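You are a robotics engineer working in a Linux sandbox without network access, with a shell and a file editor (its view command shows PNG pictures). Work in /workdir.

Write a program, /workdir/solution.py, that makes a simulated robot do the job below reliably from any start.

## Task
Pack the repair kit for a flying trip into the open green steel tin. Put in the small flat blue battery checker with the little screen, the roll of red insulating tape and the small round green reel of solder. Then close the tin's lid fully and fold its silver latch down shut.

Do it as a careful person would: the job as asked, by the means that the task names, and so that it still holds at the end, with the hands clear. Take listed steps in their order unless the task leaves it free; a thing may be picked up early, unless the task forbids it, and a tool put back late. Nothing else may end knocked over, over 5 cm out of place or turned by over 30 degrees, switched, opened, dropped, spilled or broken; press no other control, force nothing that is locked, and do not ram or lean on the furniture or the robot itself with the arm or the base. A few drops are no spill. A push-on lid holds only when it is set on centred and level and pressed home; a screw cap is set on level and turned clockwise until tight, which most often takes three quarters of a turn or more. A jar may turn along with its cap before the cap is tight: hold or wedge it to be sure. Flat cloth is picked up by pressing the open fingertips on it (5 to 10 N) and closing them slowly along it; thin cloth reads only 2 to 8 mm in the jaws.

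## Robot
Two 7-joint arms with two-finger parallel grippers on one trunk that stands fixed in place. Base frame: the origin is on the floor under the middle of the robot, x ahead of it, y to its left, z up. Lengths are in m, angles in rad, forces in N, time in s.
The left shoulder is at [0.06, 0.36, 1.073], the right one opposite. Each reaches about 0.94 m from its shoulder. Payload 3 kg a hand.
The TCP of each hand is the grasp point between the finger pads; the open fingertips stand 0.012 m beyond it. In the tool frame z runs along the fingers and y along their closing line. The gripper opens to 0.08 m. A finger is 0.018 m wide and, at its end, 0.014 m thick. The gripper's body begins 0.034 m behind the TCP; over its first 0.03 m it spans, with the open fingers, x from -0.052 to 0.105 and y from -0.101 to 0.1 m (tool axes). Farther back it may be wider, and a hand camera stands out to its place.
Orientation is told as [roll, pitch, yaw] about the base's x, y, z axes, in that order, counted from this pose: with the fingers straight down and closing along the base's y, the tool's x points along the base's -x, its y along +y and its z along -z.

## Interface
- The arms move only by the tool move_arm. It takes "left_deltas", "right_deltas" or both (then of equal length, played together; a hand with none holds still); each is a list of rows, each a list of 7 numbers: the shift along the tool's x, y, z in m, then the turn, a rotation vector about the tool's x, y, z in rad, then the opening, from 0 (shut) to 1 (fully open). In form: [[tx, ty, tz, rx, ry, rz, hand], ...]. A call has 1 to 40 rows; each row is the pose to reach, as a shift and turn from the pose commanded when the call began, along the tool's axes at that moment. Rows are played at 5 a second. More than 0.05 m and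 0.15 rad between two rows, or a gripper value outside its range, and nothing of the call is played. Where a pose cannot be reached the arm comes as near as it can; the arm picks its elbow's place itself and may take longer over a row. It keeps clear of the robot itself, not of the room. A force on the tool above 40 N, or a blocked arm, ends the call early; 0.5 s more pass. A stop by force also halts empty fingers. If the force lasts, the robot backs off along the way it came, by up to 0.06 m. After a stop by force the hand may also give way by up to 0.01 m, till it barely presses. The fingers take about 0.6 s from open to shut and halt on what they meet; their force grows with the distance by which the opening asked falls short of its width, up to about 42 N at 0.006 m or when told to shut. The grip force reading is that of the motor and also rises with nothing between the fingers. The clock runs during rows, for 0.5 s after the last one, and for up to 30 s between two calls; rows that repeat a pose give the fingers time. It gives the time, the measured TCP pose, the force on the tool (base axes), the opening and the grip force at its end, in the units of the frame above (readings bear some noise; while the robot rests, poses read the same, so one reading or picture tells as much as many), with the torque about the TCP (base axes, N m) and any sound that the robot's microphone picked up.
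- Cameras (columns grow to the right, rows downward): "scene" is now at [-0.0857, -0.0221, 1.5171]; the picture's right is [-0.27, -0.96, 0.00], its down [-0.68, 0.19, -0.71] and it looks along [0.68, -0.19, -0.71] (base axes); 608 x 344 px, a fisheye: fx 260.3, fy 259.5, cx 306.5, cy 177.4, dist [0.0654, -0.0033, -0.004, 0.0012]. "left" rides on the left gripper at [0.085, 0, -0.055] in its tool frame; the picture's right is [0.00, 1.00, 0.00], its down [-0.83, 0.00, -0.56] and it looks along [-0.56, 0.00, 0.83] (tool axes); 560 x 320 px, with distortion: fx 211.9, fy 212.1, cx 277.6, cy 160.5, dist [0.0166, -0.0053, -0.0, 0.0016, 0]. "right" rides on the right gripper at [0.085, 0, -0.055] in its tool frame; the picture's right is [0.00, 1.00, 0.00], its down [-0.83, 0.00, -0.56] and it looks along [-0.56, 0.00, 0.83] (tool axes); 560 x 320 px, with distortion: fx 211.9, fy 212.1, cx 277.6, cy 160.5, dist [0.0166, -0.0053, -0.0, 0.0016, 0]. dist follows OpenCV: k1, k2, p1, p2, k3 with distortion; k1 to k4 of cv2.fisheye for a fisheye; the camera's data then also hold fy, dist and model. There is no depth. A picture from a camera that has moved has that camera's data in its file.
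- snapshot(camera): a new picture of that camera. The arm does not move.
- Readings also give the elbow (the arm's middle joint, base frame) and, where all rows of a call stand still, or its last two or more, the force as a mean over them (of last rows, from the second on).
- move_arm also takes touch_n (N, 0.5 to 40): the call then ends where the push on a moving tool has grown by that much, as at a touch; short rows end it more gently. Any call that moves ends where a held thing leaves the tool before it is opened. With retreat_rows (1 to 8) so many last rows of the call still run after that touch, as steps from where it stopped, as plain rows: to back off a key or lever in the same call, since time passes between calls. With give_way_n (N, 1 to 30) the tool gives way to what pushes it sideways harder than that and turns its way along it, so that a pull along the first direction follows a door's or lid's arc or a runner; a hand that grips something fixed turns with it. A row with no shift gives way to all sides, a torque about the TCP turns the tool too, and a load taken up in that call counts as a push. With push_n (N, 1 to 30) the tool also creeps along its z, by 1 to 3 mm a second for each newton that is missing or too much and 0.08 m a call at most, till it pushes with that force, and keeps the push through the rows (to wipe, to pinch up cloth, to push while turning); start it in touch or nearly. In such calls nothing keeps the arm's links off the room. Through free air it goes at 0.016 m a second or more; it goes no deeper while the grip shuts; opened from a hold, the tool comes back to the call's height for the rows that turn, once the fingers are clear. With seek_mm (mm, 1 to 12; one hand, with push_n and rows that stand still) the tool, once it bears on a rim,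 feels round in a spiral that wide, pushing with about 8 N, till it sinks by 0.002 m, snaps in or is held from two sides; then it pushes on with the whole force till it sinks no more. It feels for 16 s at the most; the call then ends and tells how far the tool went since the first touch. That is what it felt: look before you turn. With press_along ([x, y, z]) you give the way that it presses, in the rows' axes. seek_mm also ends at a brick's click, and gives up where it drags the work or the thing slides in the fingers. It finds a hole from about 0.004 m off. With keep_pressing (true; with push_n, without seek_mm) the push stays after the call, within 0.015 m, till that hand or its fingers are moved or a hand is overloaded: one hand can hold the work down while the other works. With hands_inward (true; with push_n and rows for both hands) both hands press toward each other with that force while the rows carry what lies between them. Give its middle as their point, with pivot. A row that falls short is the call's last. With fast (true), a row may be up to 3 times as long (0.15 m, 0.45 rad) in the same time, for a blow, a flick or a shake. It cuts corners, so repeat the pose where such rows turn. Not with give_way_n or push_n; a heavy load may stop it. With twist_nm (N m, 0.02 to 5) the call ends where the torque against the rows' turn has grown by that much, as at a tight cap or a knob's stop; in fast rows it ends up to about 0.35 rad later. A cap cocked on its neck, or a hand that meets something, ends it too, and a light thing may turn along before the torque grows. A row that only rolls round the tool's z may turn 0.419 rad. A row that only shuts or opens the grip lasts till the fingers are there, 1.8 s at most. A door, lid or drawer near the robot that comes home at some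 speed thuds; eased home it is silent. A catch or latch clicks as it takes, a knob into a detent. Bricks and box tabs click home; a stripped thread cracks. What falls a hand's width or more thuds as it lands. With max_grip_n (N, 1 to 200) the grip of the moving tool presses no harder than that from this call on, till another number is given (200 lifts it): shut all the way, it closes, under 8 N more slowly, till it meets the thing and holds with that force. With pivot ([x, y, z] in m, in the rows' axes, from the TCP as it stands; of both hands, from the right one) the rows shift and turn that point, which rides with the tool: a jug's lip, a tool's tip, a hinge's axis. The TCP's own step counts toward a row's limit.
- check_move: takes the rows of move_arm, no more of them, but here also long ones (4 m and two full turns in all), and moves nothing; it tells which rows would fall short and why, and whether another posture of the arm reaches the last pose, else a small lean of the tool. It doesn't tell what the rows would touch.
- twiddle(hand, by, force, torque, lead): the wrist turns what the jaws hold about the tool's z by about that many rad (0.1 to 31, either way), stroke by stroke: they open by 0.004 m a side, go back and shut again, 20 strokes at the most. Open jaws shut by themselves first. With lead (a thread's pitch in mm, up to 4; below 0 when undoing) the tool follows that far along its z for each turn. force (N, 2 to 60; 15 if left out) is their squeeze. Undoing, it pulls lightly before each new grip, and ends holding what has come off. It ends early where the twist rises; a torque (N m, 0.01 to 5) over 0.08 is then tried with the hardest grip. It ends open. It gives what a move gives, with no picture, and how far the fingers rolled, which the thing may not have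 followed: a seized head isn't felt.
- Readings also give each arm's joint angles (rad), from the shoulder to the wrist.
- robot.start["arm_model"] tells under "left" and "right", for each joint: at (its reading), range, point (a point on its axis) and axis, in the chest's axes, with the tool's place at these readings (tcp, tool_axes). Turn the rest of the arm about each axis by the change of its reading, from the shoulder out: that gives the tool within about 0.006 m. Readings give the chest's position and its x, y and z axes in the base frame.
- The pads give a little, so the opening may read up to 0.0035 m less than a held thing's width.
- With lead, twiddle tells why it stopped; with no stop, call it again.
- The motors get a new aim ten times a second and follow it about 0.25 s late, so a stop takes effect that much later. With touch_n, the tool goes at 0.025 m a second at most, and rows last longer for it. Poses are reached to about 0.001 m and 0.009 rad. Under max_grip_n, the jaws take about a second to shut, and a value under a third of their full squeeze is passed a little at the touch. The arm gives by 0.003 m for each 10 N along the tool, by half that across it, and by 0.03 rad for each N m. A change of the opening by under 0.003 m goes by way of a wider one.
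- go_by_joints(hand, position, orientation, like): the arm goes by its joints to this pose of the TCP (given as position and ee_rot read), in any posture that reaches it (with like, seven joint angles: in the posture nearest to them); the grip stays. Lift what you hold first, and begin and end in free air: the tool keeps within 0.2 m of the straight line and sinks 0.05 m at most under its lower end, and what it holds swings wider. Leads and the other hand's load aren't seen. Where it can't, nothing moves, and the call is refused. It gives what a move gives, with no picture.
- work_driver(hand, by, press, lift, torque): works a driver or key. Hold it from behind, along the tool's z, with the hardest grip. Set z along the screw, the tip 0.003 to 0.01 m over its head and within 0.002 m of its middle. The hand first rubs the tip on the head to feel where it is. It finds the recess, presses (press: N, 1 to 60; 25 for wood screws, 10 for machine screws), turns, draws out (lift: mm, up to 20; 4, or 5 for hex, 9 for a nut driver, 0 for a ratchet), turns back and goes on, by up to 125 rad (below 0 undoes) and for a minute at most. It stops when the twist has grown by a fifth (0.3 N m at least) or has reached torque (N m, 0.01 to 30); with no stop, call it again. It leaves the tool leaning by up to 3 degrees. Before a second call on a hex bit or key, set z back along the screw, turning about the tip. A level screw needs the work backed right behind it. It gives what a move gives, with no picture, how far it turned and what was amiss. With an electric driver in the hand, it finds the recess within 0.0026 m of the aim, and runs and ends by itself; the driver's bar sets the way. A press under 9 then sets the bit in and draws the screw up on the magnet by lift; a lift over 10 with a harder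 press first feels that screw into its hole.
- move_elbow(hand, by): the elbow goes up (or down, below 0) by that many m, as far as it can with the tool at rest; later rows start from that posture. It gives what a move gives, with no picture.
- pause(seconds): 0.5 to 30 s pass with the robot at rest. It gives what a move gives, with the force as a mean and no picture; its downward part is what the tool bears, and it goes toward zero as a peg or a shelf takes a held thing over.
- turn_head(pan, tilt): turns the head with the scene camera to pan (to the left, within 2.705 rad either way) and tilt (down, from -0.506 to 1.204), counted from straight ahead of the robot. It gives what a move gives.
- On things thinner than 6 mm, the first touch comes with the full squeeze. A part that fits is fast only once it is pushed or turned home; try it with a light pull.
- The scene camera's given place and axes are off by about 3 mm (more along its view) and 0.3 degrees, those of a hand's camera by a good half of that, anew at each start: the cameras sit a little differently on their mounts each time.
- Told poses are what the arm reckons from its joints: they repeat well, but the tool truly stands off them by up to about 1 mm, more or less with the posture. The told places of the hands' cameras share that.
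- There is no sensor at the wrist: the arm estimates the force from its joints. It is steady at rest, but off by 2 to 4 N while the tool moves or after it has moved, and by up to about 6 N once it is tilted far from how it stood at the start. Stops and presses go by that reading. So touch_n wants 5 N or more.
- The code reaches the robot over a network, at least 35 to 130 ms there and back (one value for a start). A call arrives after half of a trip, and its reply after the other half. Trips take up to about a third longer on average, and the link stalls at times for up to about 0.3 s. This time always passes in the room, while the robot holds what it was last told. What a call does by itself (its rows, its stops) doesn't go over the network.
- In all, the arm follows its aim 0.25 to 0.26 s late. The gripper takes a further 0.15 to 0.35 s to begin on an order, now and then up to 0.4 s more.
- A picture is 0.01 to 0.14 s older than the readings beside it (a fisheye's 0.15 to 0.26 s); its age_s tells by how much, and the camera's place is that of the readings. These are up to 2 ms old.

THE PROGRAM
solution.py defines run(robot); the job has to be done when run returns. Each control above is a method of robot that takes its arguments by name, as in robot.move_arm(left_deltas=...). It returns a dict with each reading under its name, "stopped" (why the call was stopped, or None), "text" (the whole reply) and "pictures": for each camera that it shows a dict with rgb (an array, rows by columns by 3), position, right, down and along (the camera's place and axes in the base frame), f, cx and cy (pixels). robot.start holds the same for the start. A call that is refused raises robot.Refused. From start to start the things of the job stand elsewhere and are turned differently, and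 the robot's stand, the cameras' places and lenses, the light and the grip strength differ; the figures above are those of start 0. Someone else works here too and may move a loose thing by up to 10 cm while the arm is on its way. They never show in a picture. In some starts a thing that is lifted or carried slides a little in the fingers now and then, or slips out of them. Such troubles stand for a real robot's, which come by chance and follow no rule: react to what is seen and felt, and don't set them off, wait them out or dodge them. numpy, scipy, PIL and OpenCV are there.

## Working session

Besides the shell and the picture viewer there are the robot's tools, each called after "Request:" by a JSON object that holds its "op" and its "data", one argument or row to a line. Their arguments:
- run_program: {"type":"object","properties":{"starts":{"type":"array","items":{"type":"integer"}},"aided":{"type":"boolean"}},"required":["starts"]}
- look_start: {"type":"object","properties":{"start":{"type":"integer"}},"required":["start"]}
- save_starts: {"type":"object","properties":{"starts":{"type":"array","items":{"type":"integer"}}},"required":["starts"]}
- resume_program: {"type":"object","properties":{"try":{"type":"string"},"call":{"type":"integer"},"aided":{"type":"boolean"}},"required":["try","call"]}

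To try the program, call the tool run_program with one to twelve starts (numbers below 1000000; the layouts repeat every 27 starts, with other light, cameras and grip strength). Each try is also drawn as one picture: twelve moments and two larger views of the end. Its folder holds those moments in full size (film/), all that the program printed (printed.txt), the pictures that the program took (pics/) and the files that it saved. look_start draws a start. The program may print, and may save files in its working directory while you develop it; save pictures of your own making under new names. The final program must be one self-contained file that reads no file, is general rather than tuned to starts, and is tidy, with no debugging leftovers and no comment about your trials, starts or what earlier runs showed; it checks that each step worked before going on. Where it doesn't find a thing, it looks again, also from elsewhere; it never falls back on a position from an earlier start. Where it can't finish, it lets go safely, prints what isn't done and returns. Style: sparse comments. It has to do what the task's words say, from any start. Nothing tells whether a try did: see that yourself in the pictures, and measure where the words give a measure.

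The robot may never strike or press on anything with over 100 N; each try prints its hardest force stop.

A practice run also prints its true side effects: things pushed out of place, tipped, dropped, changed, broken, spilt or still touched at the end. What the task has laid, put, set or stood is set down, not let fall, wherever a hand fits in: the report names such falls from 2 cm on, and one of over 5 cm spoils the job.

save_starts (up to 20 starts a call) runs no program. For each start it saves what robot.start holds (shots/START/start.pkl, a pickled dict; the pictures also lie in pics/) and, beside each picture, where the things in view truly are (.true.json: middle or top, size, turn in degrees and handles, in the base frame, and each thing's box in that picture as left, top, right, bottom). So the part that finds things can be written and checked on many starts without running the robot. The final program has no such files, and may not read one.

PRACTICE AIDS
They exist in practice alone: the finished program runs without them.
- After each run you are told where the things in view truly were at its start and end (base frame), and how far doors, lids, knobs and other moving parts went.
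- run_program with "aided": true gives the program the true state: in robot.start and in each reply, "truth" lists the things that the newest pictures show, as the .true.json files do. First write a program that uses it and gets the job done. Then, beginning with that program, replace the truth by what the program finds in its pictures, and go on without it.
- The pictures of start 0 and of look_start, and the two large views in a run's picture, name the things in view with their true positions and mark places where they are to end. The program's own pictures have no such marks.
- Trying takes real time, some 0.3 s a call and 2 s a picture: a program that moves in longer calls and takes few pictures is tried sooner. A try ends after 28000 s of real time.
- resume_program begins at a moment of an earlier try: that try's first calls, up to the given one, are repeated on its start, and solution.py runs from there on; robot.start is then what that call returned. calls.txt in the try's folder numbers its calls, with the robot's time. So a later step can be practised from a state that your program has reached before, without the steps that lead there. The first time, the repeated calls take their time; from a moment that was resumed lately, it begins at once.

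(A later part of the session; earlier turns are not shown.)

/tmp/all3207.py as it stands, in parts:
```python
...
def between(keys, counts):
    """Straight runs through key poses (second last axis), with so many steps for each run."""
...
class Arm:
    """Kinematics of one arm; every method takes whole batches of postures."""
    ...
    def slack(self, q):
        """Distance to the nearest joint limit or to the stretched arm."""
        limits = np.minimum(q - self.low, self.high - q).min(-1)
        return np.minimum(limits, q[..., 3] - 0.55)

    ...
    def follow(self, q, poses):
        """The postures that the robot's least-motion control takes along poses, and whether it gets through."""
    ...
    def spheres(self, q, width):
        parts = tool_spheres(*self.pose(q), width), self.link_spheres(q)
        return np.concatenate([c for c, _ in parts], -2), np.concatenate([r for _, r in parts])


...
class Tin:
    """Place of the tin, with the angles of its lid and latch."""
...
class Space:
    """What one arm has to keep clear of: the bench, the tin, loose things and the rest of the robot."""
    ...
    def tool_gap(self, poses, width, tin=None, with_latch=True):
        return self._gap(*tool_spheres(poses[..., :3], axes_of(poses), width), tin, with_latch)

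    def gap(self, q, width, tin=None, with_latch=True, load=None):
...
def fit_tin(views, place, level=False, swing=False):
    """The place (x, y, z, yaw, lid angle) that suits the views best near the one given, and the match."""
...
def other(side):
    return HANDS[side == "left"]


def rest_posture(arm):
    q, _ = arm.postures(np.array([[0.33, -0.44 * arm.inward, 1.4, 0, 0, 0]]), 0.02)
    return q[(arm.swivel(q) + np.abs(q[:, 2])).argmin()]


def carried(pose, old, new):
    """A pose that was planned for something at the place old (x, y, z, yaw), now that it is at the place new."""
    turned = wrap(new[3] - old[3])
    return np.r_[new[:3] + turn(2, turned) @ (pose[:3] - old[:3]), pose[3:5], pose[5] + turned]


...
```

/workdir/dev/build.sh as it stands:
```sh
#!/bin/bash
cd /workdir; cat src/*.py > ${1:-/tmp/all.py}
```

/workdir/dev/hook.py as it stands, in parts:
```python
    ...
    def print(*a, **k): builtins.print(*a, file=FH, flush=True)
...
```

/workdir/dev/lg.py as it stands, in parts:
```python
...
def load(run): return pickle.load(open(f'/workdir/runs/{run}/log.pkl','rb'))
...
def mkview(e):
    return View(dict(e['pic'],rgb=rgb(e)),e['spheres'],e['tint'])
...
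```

View /tmp/s.png

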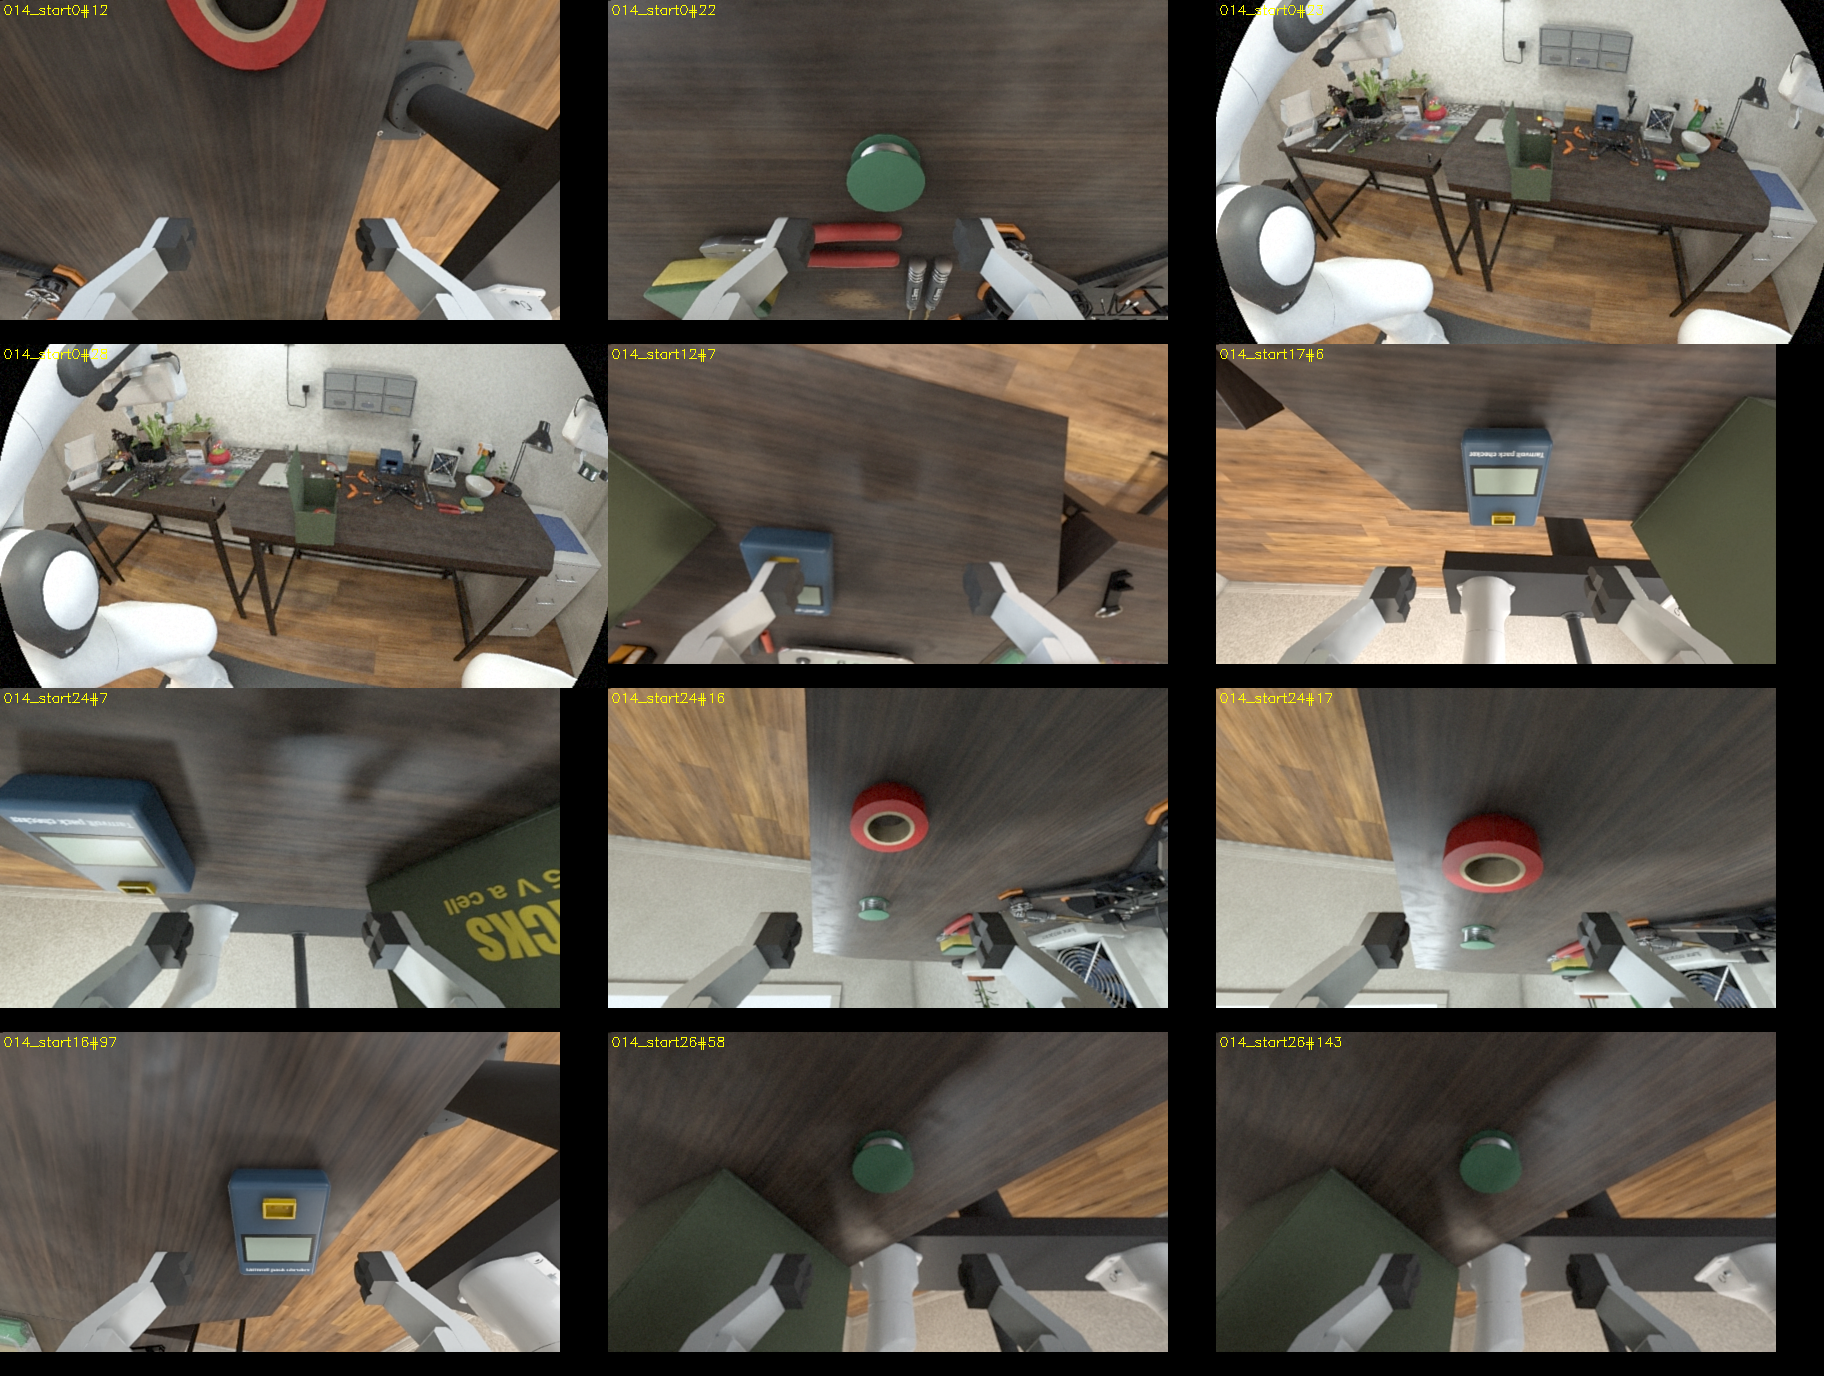

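```bash
cd /workdir && cat > /tmp/t1.py <<'E'
exec(open('/workdir/dev/lg.py').read().split("if __name__")[0])
for run in ('014_start4','014_start8','014_start16'):
    L=load(run); st=pickle.load(open(f'shots/{run.split("start")[1]}/start.pkl','rb'))
    ks=[k for k,e in enumerate(L) if 'put_in' in e['stack'] and e['cam']!='scene']; k=ks[0]; e=L[k]
    name,pl,_=e['held']; side=pl['side']; arm=Arm(side,st); o=Arm(other(side),st)
    new,m=fit_tin([mkview(e),mkview(L[k+1])],e['tin']); tin=Tin(*new)
    sp=Space(arm,tin,e['things'],o.spheres(rest_posture(o),.08))
    above,goal=(carried(p,e['tin'],new) for p in (pl['above'],pl['goal']))
    path,ok=arm.follow(e['q'][side][None],between(np.array([above,goal]),[4])[None])
    print(run,ok,sp.gap(path[0],.08),sp.gap(path[0],.08,load=pl['load']),arm.slack(path[0]),'tool',sp.tool_gap(between(np.array([above,goal]),[4]),.08)); print(above,goal,e['poses'][side]); print(path[0])
E
python3 /tmp/t1.py; for f in runs/01[34]*/printed.txt; do awk '/> take/{n=$3} /rows=5  p=/ && n~/reel/ && !/w=0.0  /{print FILENAME,$7,$8,$9,$10,$NF}' $f; done | grep -v "w=0.0$" | head -20; grep -B3 -A3 "held thing left" runs/014_start{7,26}/printed.txt | grep -v Trouble | cut -c24-170
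```

```text
014_start4 [ True] [0.052 0.034 0.027 0.007 0.005] [0.033 0.005 0.004 0.004 0.004] [0.721 0.797 0.857 0.903 0.937] tool [0.052 0.034 0.027 0.007 0.005]
[ 0.645 -0.044  1.092  0.     0.     6.504] [ 0.645 -0.044  0.951  0.     0.     6.504] [ 0.645 -0.045  1.092  0.003 -0.002  0.218]
[[ 0.56   0.527  0.061  1.271 -0.031  1.345  0.841]
 [ 0.559  0.535  0.06   1.347 -0.032  1.26   0.842]
 [ 0.559  0.554  0.059  1.407 -0.034  1.181  0.843]
 [ 0.559  0.582  0.058  1.453 -0.036  1.107  0.845]
 [ 0.559  0.619  0.057  1.487 -0.038  1.037  0.846]]
014_start8 [False] [0.042 0.037 0.023 0.009 0.004] [0.021 0.015 0.014 0.009 0.004] [-0.     0.267  0.375  0.45   0.501] tool [0.042 0.037 0.023 0.009 0.004]
[ 0.737 -0.066  1.101 -0.14   0.052  7.261] [ 0.737 -0.066  0.962 -0.14   0.052  7.261] [ 0.735 -0.066  1.1   -0.141  0.049  0.972]
[[ 0.589  0.96  -0.123  0.55   0.162  1.499  1.505]
 [ 0.618  0.862 -0.145  0.817  0.176  1.333  1.482]
 [ 0.627  0.851 -0.145  0.925  0.179  1.237  1.472]
 [ 0.631  0.859 -0.143  1.     0.183  1.155  1.463]
 [ 0.633  0.881 -0.14   1.051  0.188  1.083  1.455]]
014_start16 [ True] [0.05  0.031 0.023 0.007 0.005] [0.033 0.008 0.006 0.006 0.005] [0.134 0.308 0.409 0.479 0.527] tool [0.05  0.031 0.023 0.007 0.005]
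[ 0.675 -0.101  1.085  0.     0.     5.005] [ 0.675 -0.101  0.954  0.     0.     5.005] [ 0.676 -0.1    1.085 -0.003  0.004 -1.281]
[[ 0.663  0.885 -0.049  0.684  0.038  1.572 -0.646]
 [ 0.668  0.835 -0.051  0.858  0.038  1.45  -0.649]
 [ 0.671  0.825 -0.051  0.959  0.038  1.359 -0.65 ]
 [ 0.672  0.833 -0.05   1.029  0.039  1.281 -0.651]
 [ 0.673  0.853 -0.05   1.077  0.04   1.212 -0.652]]
runs/013_start1/printed.txt 0.9187] r=[0.0, 0.0, -45.0] w=0.0469
runs/014_start0/printed.txt 0.9143] r=[0.0, -0.0, 0.0] w=0.0348
runs/014_start0/printed.txt 0.9144] r=[0.0, 0.0, 0.0] w=0.0348
runs/014_start12/printed.txt 0.9195] r=[-0.0, 0.0, -15.0] w=0.0465
runs/014_start16/printed.txt 0.9189] r=[-0.0, 38.0, -90.0] w=0.0472
runs/014_start2/printed.txt 0.9178] r=[0.0, 0.0, 45.0] w=0.0466
runs/014_start22/printed.txt 0.9158] r=[0.0, -0.0, 75.0] w=0.0469
runs/014_start24/printed.txt 0.9179] r=[-0.0, -20.0, 105.0] w=0.0471
runs/014_start24/printed.txt 0.9183] r=[-0.0, 0.0, -75.0] w=0.0465
runs/014_start26/printed.txt 0.9172] r=[0.0, 20.0, 45.0] w=0.0473
runs/014_start3/printed.txt 0.9165] r=[-0.0, -20.0, 75.0] w=0.0464
runs/014_start4/printed.txt 0.9156] r=[0.0, -0.0, -30.0] w=0.0472
runs/014_start7/printed.txt 0.9173] r=[0.0, 0.0, -60.0] w=0.0469
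runs/014_start8/printed.txt 0.9177] r=[-0.0, -0.0, 90.0] w=0.0463
.txt-      28.1 move left rows=13 {'touch_n': 8} p=[0.727, 0.3623, 0.9189] r=[0.0, -0.0, -17.0] F=[0.8, -1.1, 0.4] w=0.0801  
.txt-      30.2 move left rows=5  p=[0.7269, 0.3622, 0.919] r=[0.0, -0.0, -17.0] F=[0.1, -1.3, -0.2] w=0.0615  
.txt-      32.0 move left rows=6  p=[0.7284, 0.3616, 1.0197] r=[0.0, -0.0, -17.0] F=[-0.2, -2.2, 0.4] w=0.0615  
.txt:      34.2 go_b left dq=0.02  p=[0.6897, 0.0912, 1.0942] r=[-0.0, -1.0, -63.0] F=[-0.5, -0.4, -0.9] w=0.0 stopped (left hand): the held thing 
.txt-  > recover [] sim=34 real=71
.txt-      36.3 move left rows=3  p=[0.6897, 0.0911, 1.0943] r=[-0.0, -1.0, -63.0] F=[-0.1, -1.1, -1.1] w=0.0801  
.txt-  > search ['checker'] sim=36 real=72

.txt-      119.5 move right rows=13 {'touch_n': 8} p=[0.6688, -0.4569, 0.917] r=[-0.0, -0.0, -105.0] F=[-0.3, -0.9, -0.5] w=0.0801  
.txt-      121.5 move right rows=5  p=[0.6687, -0.4571, 0.9171] r=[-0.0, -0.0, -105.0] F=[0.1, -1.0, -0.6] w=0.0602  
.txt-      123.4 move right rows=6  p=[0.6664, -0.4574, 1.0171] r=[-0.0, -0.0, -105.0] F=[0.0, -0.8, -0.5] w=0.0602  
.txt:      125.7 go_b right dq=0.02  p=[0.6398, -0.2019, 1.2266] r=[6.0, 6.0, -88.0] F=[0.2, -1.0, -1.2] w=0.0 stopped (right hand): the held thing
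.txt-  > recover [] sim=126 real=200
.txt-      127.5 move right rows=3  p=[0.6398, -0.2019, 1.2266] r=[6.0, 6.0, -88.0] F=[-0.2, -1.0, -0.8] w=0.0801  
.txt-  > search ['tape'] sim=128 real=201

d.txt-    fit_checker n=1 m=0.88 [0.243 0.711 0.901 4.94 ] err=[ 0.  -1.3] +0 true=[0.243, 0.712, 0.913]
d.txt-      25.9 move left rows=11 {'touch_n': 8} p=[0.2642, 0.7153, 0.9191] r=[0.0, 10.0, 13.0] F=[-0.4, 1.0, 1.1] w=0.0799  
d.txt-      27.9 move left rows=5  p=[0.2642, 0.7153, 0.9192] r=[0.0, 10.0, 13.0] F=[-0.4, 1.4, 1.2] w=0.0617  
d.txt:      30.5 move left rows=6  p=[0.2785, 0.723, 1.0181] r=[0.0, 10.0, 13.0] F=[-0.5, -0.3, -0.9] w=0.0 stopped in row 6 (left hand): the held 
d.txt-  > recover [] sim=30 real=74
d.txt-      32.3 move left rows=3  p=[0.2785, 0.723, 1.0181] r=[0.0, 10.0, 13.0] F=[-0.3, -0.2, -1.0] w=0.0799  
d.txt-  > search ['checker'] sim=32 real=76

d.txt-      238.4 move left rows=12 {'touch_n': 8} p=[0.4946, 0.2776, 0.9171] r=[0.0, 20.0, 45.0] F=[-0.6, 1.9, 1.1] w=0.07  
d.txt-      240.6 move left rows=5  p=[0.4946, 0.2776, 0.9172] r=[0.0, 20.0, 45.0] F=[-0.3, 1.9, 1.1] w=0.0473  
d.txt-      242.4 move left rows=6  p=[0.5176, 0.3034, 1.0113] r=[0.0, 20.0, 45.0] F=[-0.2, 2.3, -1.0] w=0.0473  
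d.txt:      244.9 go_b left dq=0.04  p=[0.4994, 0.3445, 1.1749] r=[-15.0, 5.0, -5.0] F=[0.6, -0.5, 0.7] w=0.0 stopped (left hand): the held thing l
d.txt-  > recover [] sim=245 real=338
d.txt-      246.8 move left rows=3  p=[0.4994, 0.3444, 1.1749] r=[-15.0, 5.0, -5.0] F=[0.7, -0.4, 0.7] w=0.07  
d.txt-  > search ['reel'] sim=247 real=339
```

```bash
cd /workdir && grep -n "view#" runs/014_start26/printed.txt | sed -n '7,20p' | cut -c1-30 | tr '\n' ' '; python3 dev/lg.py 2 014_start26:7,8,9,12
```

```text
25:    view#6 left tint=[ 0.13 29:    view#7 left tint=[ 0.14 43:    view#8 scene tint=[ 0.0 44:    view#9 left tint=[ 0.13 45:    view#10 right tint=[ 0. 50:    view#11 left tint=[ 0.1 58:    view#12 left tint=[ 0.1 65:    view#13 left tint=[ 0.1 72:    view#14 left tint=[ 0.1 80:    view#15 left tint=[ 0.1 91:    view#16 scene tint=[ 0. 92:    view#17 left tint=[ 0.1 93:    view#18 right tint=[ 0. 98:    view#19 left tint=[ 0.1 
```

View /tmp/s.png

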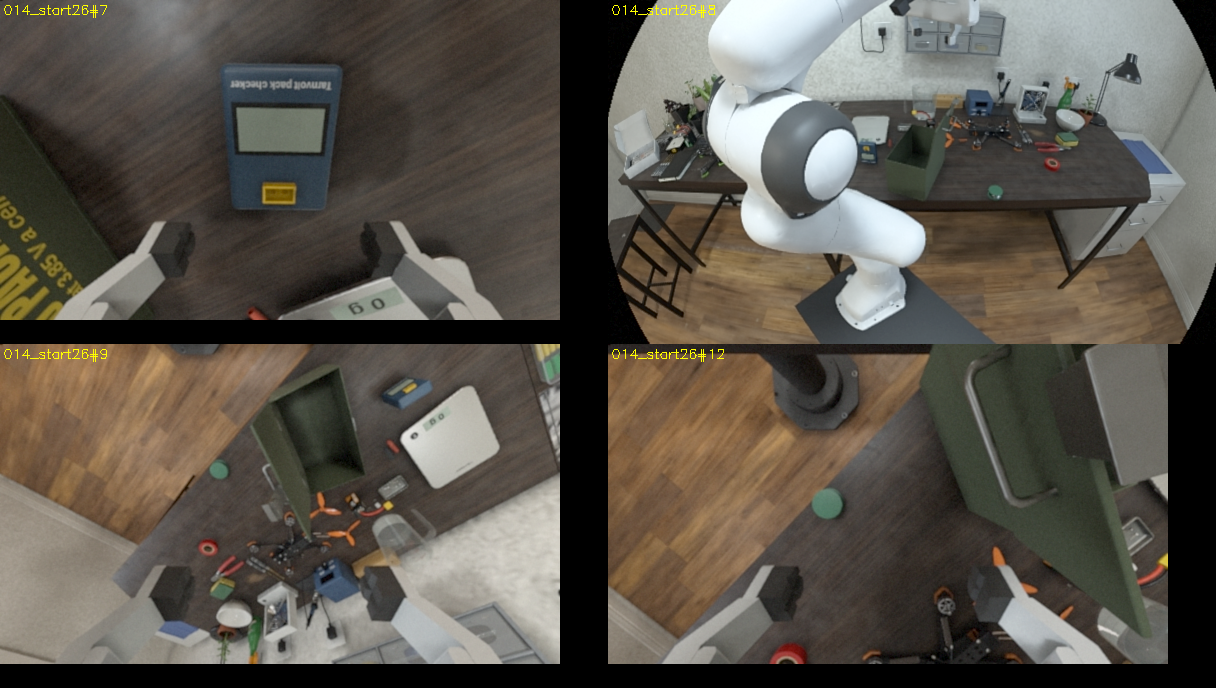

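```bash
cd /workdir && for s in 4 16; do awk '/> put_in/{c++} c==1' runs/014_start$s/printed.txt | grep -v "view#" | head -14 | cut -c1-170; echo; done; python3 dev/lg.py 2 014_start4:8 014_start16:8
```

```text
  > put_in ['checker'] sim=34 real=53
    fit_tin n=2 m=0.90 [ 0.669 -0.038  0.899  4.934  1.71 ] err(tin xyz)=[-0.1 -0.5 -0.8] -0.3 lid=98.0 latch=100.0
      35.9 move left rows=2 {'touch_n': 8} p=[0.6452, -0.0442, 1.0915] r=[0.0, -0.0, 13.0] F=[-1.0, -1.1, -0.8] w=0.0616  
      38.2 move left rows=26 {'touch_n': 8} p=[0.6451, -0.0429, 1.0598] r=[0.0, 0.0, 13.0] F=[-1.8, 0.6, 1.9] w=0.0616 stopped in row 8 (left hand): the force on the tool
      39.4 move left rows=3  p=[0.6449, -0.0448, 1.0914] r=[-0.0, 0.0, 12.0] F=[-1.7, -0.2, -0.9] w=0.0616  
    fit_tin n=2 m=0.90 [ 0.669 -0.039  0.899  4.933  1.71 ] err(tin xyz)=[ 0.1 -0.7 -0.8] -0.3 lid=98.0 latch=100.0
Trouble: the tin stands so that the hand does not fit in.
  > recover [] sim=39 real=63
      41.8 go_b left dq=0.01  p=[0.6414, 0.0924, 1.1508] r=[3.0, 1.0, -21.0] F=[-0.8, -0.5, -0.8] w=0.0616  
      44.1 go_b left dq=0.01  p=[0.6548, 0.3191, 1.0155] r=[0.0, 10.0, -67.0] F=[-1.9, -0.8, -0.3] w=0.0616  
  > set_down [] sim=44 real=68
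      48.7 move left rows=20 {'touch_n': 8} p=[0.6465, 0.3302, 0.9364] r=[-0.0, 10.0, -69.0] F=[-2.5, -0.4, -0.8] w=0.0616  
      51.9 move left rows=15 {'touch_n': 7} p=[0.6465, 0.3328, 0.9173] r=[0.0, 10.0, -69.0] F=[-1.2, 0.2, 0.6] w=0.0616 stopped in row 13 (left hand): the force on the to
      53.5 move left rows=3  p=[0.6465, 0.3328, 0.9172] r=[0.0, 10.0, -69.0] F=[-1.7, 0.3, 0.6] w=0.0796  

  > put_in ['checker'] sim=38 real=82
    fit_tin n=2 m=0.88 [ 0.683 -0.125  0.902  3.434  1.71 ] err(tin xyz)=[1.7 1.5 2.1] +0.8 lid=98.0 latch=100.0
      39.5 move left rows=2 {'touch_n': 8} p=[0.675, -0.1011, 1.0861] r=[-0.0, 0.0, -73.0] F=[0.2, 0.6, 2.4] w=0.0616  
      42.0 move left rows=24 {'touch_n': 8} p=[0.675, -0.1011, 1.0548] r=[0.0, 0.0, -73.0] F=[0.4, 1.3, 1.8] w=0.0616 stopped in row 9 (left hand): the force on the tool 
      43.3 move left rows=3  p=[0.6758, -0.1003, 1.0847] r=[-0.0, -0.0, -73.0] F=[1.3, 0.8, 0.2] w=0.0616  
    fit_tin n=2 m=0.88 [ 0.683 -0.125  0.902  3.434  1.71 ] err(tin xyz)=[1.8 1.4 2.1] +0.7 lid=98.0 latch=100.0
Trouble: the tin stands so that the hand does not fit in.
  > recover [] sim=43 real=95
      45.6 go_b left dq=0.01  p=[0.7109, 0.0784, 1.0656] r=[-0.0, -1.0, -68.0] F=[1.3, 0.1, -0.7] w=0.0616  
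      48.3 go_b left dq=0.03  p=[0.639, 0.2482, 1.0201] r=[-0.0, -0.0, -64.0] F=[0.1, 1.2, 0.1] w=0.0616  
  > set_down [] sim=48 real=100
      52.7 move left rows=19 {'touch_n': 8} p=[0.639, 0.2516, 0.94] r=[-0.0, -0.0, -64.0] F=[-0.2, 0.8, 0.9] w=0.0616  
      55.8 move left rows=16 {'touch_n': 7} p=[0.6394, 0.2516, 0.9219] r=[-0.0, -0.0, -64.0] F=[0.2, 0.2, 1.7] w=0.0616 stopped in row 12 (left hand): the force on the to
      57.2 move left rows=3  p=[0.6394, 0.2516, 0.9218] r=[-0.0, -0.0, -64.0] F=[0.3, 0.2, 1.2] w=0.0796  
```

```bash
cd /workdir && ls && wc -l src/* dev/* && cat src/a_head.py src/b_arm.py
```

```text
dev
pics
runs
shots
solution.py
src
start0
   98 src/a_head.py
  202 src/b_arm.py
  457 src/c_plan.py
  399 src/d_see.py
   92 src/e_body.py
  426 src/f_job.py
   52 dev/base.py
    2 dev/build.sh
   33 dev/cam.py
   13 dev/crop_things.py
    3 dev/ed.py
   93 dev/hook.py
    8 dev/kin0.py
   27 dev/lg.py
    5 dev/mk.sh
   33 dev/offline.py
   22 dev/see_test.py
   17 dev/sheet.py
   14 dev/tab.py
 1996 total
"""Pack the battery checker, the tape and the solder into the tin, close its lid and fold the latch."""
import itertools

import cv2
import numpy as np
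from scipy import ndimage
from scipy.sparse.csgraph import dijkstra
from scipy.spatial.transform import Rotation

HANDS = ("left", "right")
CAMERAS = ("scene",) + HANDS
EX, EY, EZ = np.eye(3)
DOWN = np.diag([-1.0, 1.0, -1.0])
rad = np.radians

# Tin frame: origin under its middle, x along the hinge, +y towards the hinge, z up.
TIN_X, TIN_Y, TIN_H, WALL, TIN_FLOOR = 0.110, 0.065, 0.135, 0.002, 0.004
HINGE = np.array([0.0, 0.066, 0.137])
LID_OPEN, LATCH_OPEN = rad(98), rad(100)
LATCH_HINGE, LATCH_WIDTH = 0.132, 0.032
BENCH_GUESS = 0.9

# Width across the jaws, length, height.
SIZES = {"checker": (0.062, 0.088, 0.027), "tape": (0.062, 0.062, 0.019), "reel": (0.048, 0.048, 0.022)}


class Trouble(Exception):
    """A step did not go as planned."""


class Stuck(Trouble):
    """There is no way to do a step as things stand."""


def unit(v):
    v = np.asarray(v, float)
    return v / np.linalg.norm(v, axis=-1, keepdims=True)


def wrap(a):
    return (a + np.pi) % (2 * np.pi) - np.pi


def turn(axis, angle):
    """Rotation matrices about the x, y or z axis (0, 1, 2)."""
    angle = np.asarray(angle, float)
    i, j = (axis + 1) % 3, (axis + 2) % 3
    R = np.zeros(angle.shape + (3, 3))
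    R[..., axis, axis] = 1
    R[..., i, i] = R[..., j, j] = np.cos(angle)
    R[..., j, i] = np.sin(angle)
    R[..., i, j] = -R[..., j, i]
    return R


def apply(R, v):
    return (R @ np.asarray(v, float)[..., None])[..., 0]


def transposed(R):
    return np.swapaxes(R, -1, -2)


def rotvec(R):
    return Rotation.from_matrix(R.reshape(-1, 3, 3)).as_rotvec().reshape(R.shape[:-1])


def axes_of(pose):
    """Tool axes of poses given as x, y, z, roll, pitch, yaw; pitch lifts the hand's camera."""
    pose = np.asarray(pose, float)
    return turn(2, pose[..., 5]) @ turn(1, pose[..., 4]) @ turn(0, pose[..., 3]) @ DOWN


def pose_of(p, R):
    return np.concatenate([p, Rotation.from_matrix(R @ DOWN).as_euler("xyz")], -1)


def shifted(pose, by):
    out = np.array(pose, float)
    out[..., :3] += by
    return out


def backed(pose, by):
    return shifted(pose, -by * axes_of(pose)[..., 2])


def between(keys, counts):
    """Straight runs through key poses (second last axis), with so many steps for each run."""
    runs = [keys[..., :1, :]]
    for i, n in enumerate(counts):
        a, b = keys[..., i:i + 1, :], keys[..., i + 1:i + 2, :]
        runs.append(a + (b - a) * np.arange(1, n + 1)[:, None] / n)
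    return np.concatenate(runs, -2)


def grid(*axes):
    return np.stack(np.meshgrid(*axes, indexing="ij"), -1).reshape(-1, len(axes)).astype(float)


# ---------------------------------------------------------------- arm model

def hand_spheres():
    body = [(x, y, z, 0.014) for x, y, z in grid((-0.017, 0.017), np.linspace(-0.087, 0.087, 9), (-0.048, -0.095))]
    body += [(0, y, -0.068, 0.03) for y in np.linspace(-0.07, 0.07, 5)]
    body += [(0, y, -0.125, 0.028) for y in (-0.07, 0.07)]
    block = [(-0.039, y, z, 0.014) for y, z in grid((-0.008, 0.008), (-0.058, -0.073))]
    stalk = [(x, 0, -0.1055 + 0.4 * x, 0.0052) for x in np.arange(0.032, 0.08, 0.004)]
    camera = [(0.094, 0, -0.067, 0.022)]
    wrist = [(x, y, -0.123, 0.015) for x, y in ((0.03, 0), (-0.03, 0), (0.02, 0.022), (0.02, -0.022),
                                                 (-0.02, 0.022), (-0.02, -0.022))]
    wrist += [(0, 0, z, 0.045) for z in (-0.15, -0.18, -0.21, -0.245)]
    return np.array(body + block + stalk + camera + wrist)


HAND_SPHERES = hand_spheres()
FINGER_SPHERES = np.array([(0, 0.007, 0.003, 0.009), (0, 0.011, -0.010, 0.010), (0, 0.015, -0.025, 0.012)])
# Along the forearm from the wrist's middle, towards the robot's middle, radius.
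FOREARM_SPHERES = np.array([(0, 0, 0.05), (0, 0.045, 0.052), (0, 0.085, 0.052), (-0.06, 0.088, 0.036),
                            (-0.10, 0.08, 0.034), (-0.14, 0.068, 0.036), (-0.18, 0.04, 0.046),
                            (-0.22, 0.01, 0.056), (-0.27, 0, 0.057), (-0.32, 0, 0.058)])


def tool_spheres(p, R, width):
    """Centres and radii of spheres that cover the gripper at these poses."""
    fingers = FINGER_SPHERES + [0, width / 2, 0, 0]
    local = np.vstack([fingers, fingers * [1, -1, 1, 1], HAND_SPHERES])
    return p[..., None, :] + local[:, :3] @ transposed(R), local[:, 3]


class Arm:
    """Kinematics of one arm; every method takes whole batches of postures."""
    UPPER, FORE, HAND = np.array([0.0825, 0, 0.316]), np.array([-0.0825, 0, 0.384]), np.array([-0.088, 0, 0.207])

    def __init__(self, side, start):
        model = start["arm_model"][side]
        self.side = side
        self.shoulder = np.array(start["chest position"]) + model["point"][0]
        self.inward = -np.sign(self.shoulder[1])
        self.sign = np.where(np.arange(7) % 2 == 0, np.sign(model["axis"][0][2]), 1.0)
        self.low, self.high = np.array(model["range"]).T

    def frames(self, q):
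        q = q * self.sign
        F = [turn(2, q[..., 0])]
        for i in range(1, 7):
            F.append(F[-1] @ turn(2 - i % 2, q[..., i]))
        elbow = self.shoulder + F[2] @ self.UPPER
        wrist = elbow + F[3] @ self.FORE
        return F, elbow, wrist, wrist + F[5] @ self.HAND

    def pose(self, q):
        F, _, _, p = self.frames(q)
        return p, F[6]

    def slack(self, q):
        """Distance to the nearest joint limit or to the stretched arm."""
        limits = np.minimum(q - self.low, self.high - q).min(-1)
        return np.minimum(limits, q[..., 3] - 0.55)

    def swivel(self, q):
        """Angle of the elbow from its highest place."""
        F, _, wrist, _ = self.frames(q)
        level = unit(np.cross(EZ, wrist - self.shoulder))
        return np.arccos(np.clip((F[3][..., 1] * level).sum(-1), -1, 1))

    def postures(self, poses, step=0.08):
        """Joint angles that reach the poses, and the index of the pose for each."""
        p, R = poses[:, :3], axes_of(poses)
        rolls = np.arange(self.low[6] + 0.1, self.high[6] - 0.09, step) * self.sign[6]
        index, q7 = np.repeat(np.arange(len(p)), len(rolls)), np.tile(rolls, len(p))
        R6 = R[index] @ turn(2, -q7)
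        reach = apply(transposed(R6), p[index] - R6 @ self.HAND - self.shoulder)
        a, b = np.linalg.norm(self.UPPER), np.linalg.norm(self.FORE)
        bend = ((reach ** 2).sum(-1) - a * a - b * b) / (2 * a * b)
        q4 = np.arccos(np.clip(bend, -1, 1)) + np.arccos(self.UPPER @ self.FORE / (a * b))
        seen = turn(1, -q4) @ self.UPPER + self.FORE
        side = -reach[:, 1] / seen[:, 0]
        ok = (np.abs(bend) < 1) & (np.abs(side) < 1)
        index, q7, q4, R6, reach, seen, side = (v[ok] for v in (index, q7, q4, R6, reach, seen, side))
        found = []
        for q5, flip in itertools.product((np.arcsin(side), wrap(np.pi - np.arcsin(side))), (1, -1)):
            q6 = wrap(np.arctan2(seen[:, 0] * np.cos(q5), seen[:, 2]) - np.arctan2(reach[:, 0], reach[:, 2]))
            R3 = R6 @ turn(1, -q6) @ turn(2, -q5) @ turn(1, -q4)
            q1 = np.arctan2(flip * R3[:, 1, 2], flip * R3[:, 0, 2])
            q2 = flip * np.arccos(np.clip(R3[:, 2, 2], -1, 1))
            q3 = np.arctan2(flip * R3[:, 2, 1], -flip * R3[:, 2, 0])
            found.append(np.stack([q1, q2, q3, q4, q5, q6, q7], -1) * self.sign)
        q, index = np.concatenate(found), np.tile(index, 4)
        ok = (self.slack(q) > 0.1) & (np.abs(q[:, 0]) < 2.0) & (self.swivel(q) < rad(100))
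        return q[ok], index[ok]

    def follow(self, q, poses):
        """The postures that the robot's least-motion control takes along poses, and whether it gets through."""
        q, P, R = np.array(q, float), poses[..., :3], axes_of(poses)
        path, ok = [], np.ones(len(q), bool)
        for t in range(P.shape[1]):
            before = q
            for _ in range(3):
                F, elbow, wrist, p = self.frames(q)
                axes = np.stack([F[i][..., 2 - i % 2] for i in range(7)], 1) * self.sign[:, None]
                points = np.stack([np.broadcast_to(self.shoulder, p.shape)] * 3 + [elbow, wrist, wrist, p], 1)
                J = np.concatenate([np.cross(axes, p[:, None] - points), axes], -1)
                D = R[:, t] @ transposed(F[6])
                miss = np.concatenate([P[:, t] - p, (D - transposed(D))[:, (2, 0, 1), (1, 2, 0)] / 2], -1)
                step = apply(J, np.linalg.solve(transposed(J) @ J + 1e-5 * np.eye(6), miss[..., None])[..., 0])
                q = q + np.clip(step, -0.5, 0.5)
            ok &= (np.abs(miss).max(-1) < 0.003) & (np.abs(q - before).max(-1) < 0.8) & (self.slack(q) > 0.06)
            path.append(q)
        return np.stack(path, 1), ok

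    def link_spheres(self, q):
        F, elbow, wrist, _ = self.frames(q)
        along, across = F[4][..., None, :, 2], F[4][..., None, :, 1] * self.inward
        fore = wrist[..., None, :] + FOREARM_SPHERES[:, :1] * along + FOREARM_SPHERES[:, 1:2] * across
        hinge = F[3][..., 1]
        rest = np.stack([wrist - 0.044 * F[5][..., 0], elbow - 0.06 * hinge, elbow + 0.06 * hinge,
                         self.shoulder + 0.2 * F[2][..., 2], self.shoulder + 0.1 * F[2][..., 2]], -2)
        return np.concatenate([fore, rest], -2), np.r_[FOREARM_SPHERES[:, 2], 0.05, 0.065, 0.065, 0.06, 0.06]

    def spheres(self, q, width):
        parts = tool_spheres(*self.pose(q), width), self.link_spheres(q)
        return np.concatenate([c for c, _ in parts], -2), np.concatenate([r for _, r in parts])


# ---------------------------------------------------------------- the tin

def box_distance(P, middle, half):
    d = np.abs(P - np.float32(middle)) - np.float32(half)
    outside = np.maximum(d, 0)
    return np.sqrt((outside * outside).sum(-1)) + np.minimum(d.max(-1), 0)


class Tin:
    """Place of the tin, with the angles of its lid and latch."""

    def __init__(self, x, y, z, yaw, lid=LID_OPEN, latch=LATCH_OPEN):
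        self.origin, self.yaw, self.lid, self.latch = np.array([x, y, z]), yaw, lid, latch
        self.axes = turn(2, yaw)

    def place(self):
        return np.r_[self.origin, self.yaw, self.lid]

    def hinged(self, lid, latch):
        return Tin(*self.origin, self.yaw, lid, latch)

    def world(self, P):
        return self.origin + np.asarray(P, float) @ self.axes.T

    def local(self, P):
        return (P - self.origin) @ self.axes

    def lid_frame(self):
        """Origin and axes in the tin's frame: -y runs from the hinge to the free edge, z out of the top."""
        return HINGE, turn(0, -self.lid)

    def latch_frame(self):
        """Origin and axes in the tin's frame: -y runs to the latch's tip, z out of its face."""
        origin, axes = self.lid_frame()
        return origin + axes @ [0, -LATCH_HINGE, 0.001], turn(0, np.pi / 2 - self.lid - self.latch)

    def on_lid(self, P):
        origin, axes = self.lid_frame()
        return self.world(origin + np.asarray(P, float) @ axes.T)

    def on_latch(self, P):
        origin, axes = self.latch_frame()
        return self.world(origin + np.asarray(P, float) @ axes.T)

    def hides(self, eye, P):
        """Whether a wall or the lid stands between the eye and the points."""
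        eye, P = self.local(eye), self.local(P)
        origin, axes = self.lid_frame()
        box, lid = ((0, 0, TIN_H / 2), (TIN_X, TIN_Y, TIN_H / 2)), ((0, -0.066, 0), (TIN_X, 0.07, 1))
        plates = [(eye, P, k, side * box[1][k], *box) for k in (0, 1) for side in (-1, 1)]
        plates.append(((eye - origin) @ axes, (P - origin) @ axes, 2, 0, *lid))
        hidden = False
        for a, b, k, level, middle, half in plates:
            t = ((level - a[..., k]) / (b[..., k] - a[..., k] + 1e-12))[..., None]
            within = np.abs(a + t * (b - a) - middle) < np.add(half, 0.003)
            hidden = hidden | (within & (t > 0) & (t < 1)).all(-1)
        return hidden

    def beside(self, P):
        return (np.abs(self.local(P)[..., :2]) > (TIN_X, TIN_Y)).any(-1)

    def distance(self, P, with_latch=True):
        """Signed distance of points from the walls, the lid, its handle and the latch."""
        P = self.local(P).astype(np.float32)
        outline = box_distance(P[..., :2], 0, (TIN_X - WALL / 2, TIN_Y - WALL / 2))
        d = np.hypot(outline, np.maximum(P[..., 2] - TIN_H + WALL / 2, 0)) - WALL / 2
        origin, axes = self.lid_frame()
        L = (P - np.float32(origin)) @ np.float32(axes)
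        d = np.minimum(d, box_distance(L, (0, -0.066, 0.001), (0.111, 0.067, 0.002)))
        d = np.minimum(d, box_distance(L, (0, -0.1, 0.016), (0.048, 0.004, 0.015)))
        if with_latch:
            origin, axes = self.latch_frame()
            L = (P - np.float32(origin)) @ np.float32(axes)
            d = np.minimum(d, box_distance(L, (0, -0.027, 0.007), (0.016, 0.028, 0.007)))
        return d
```

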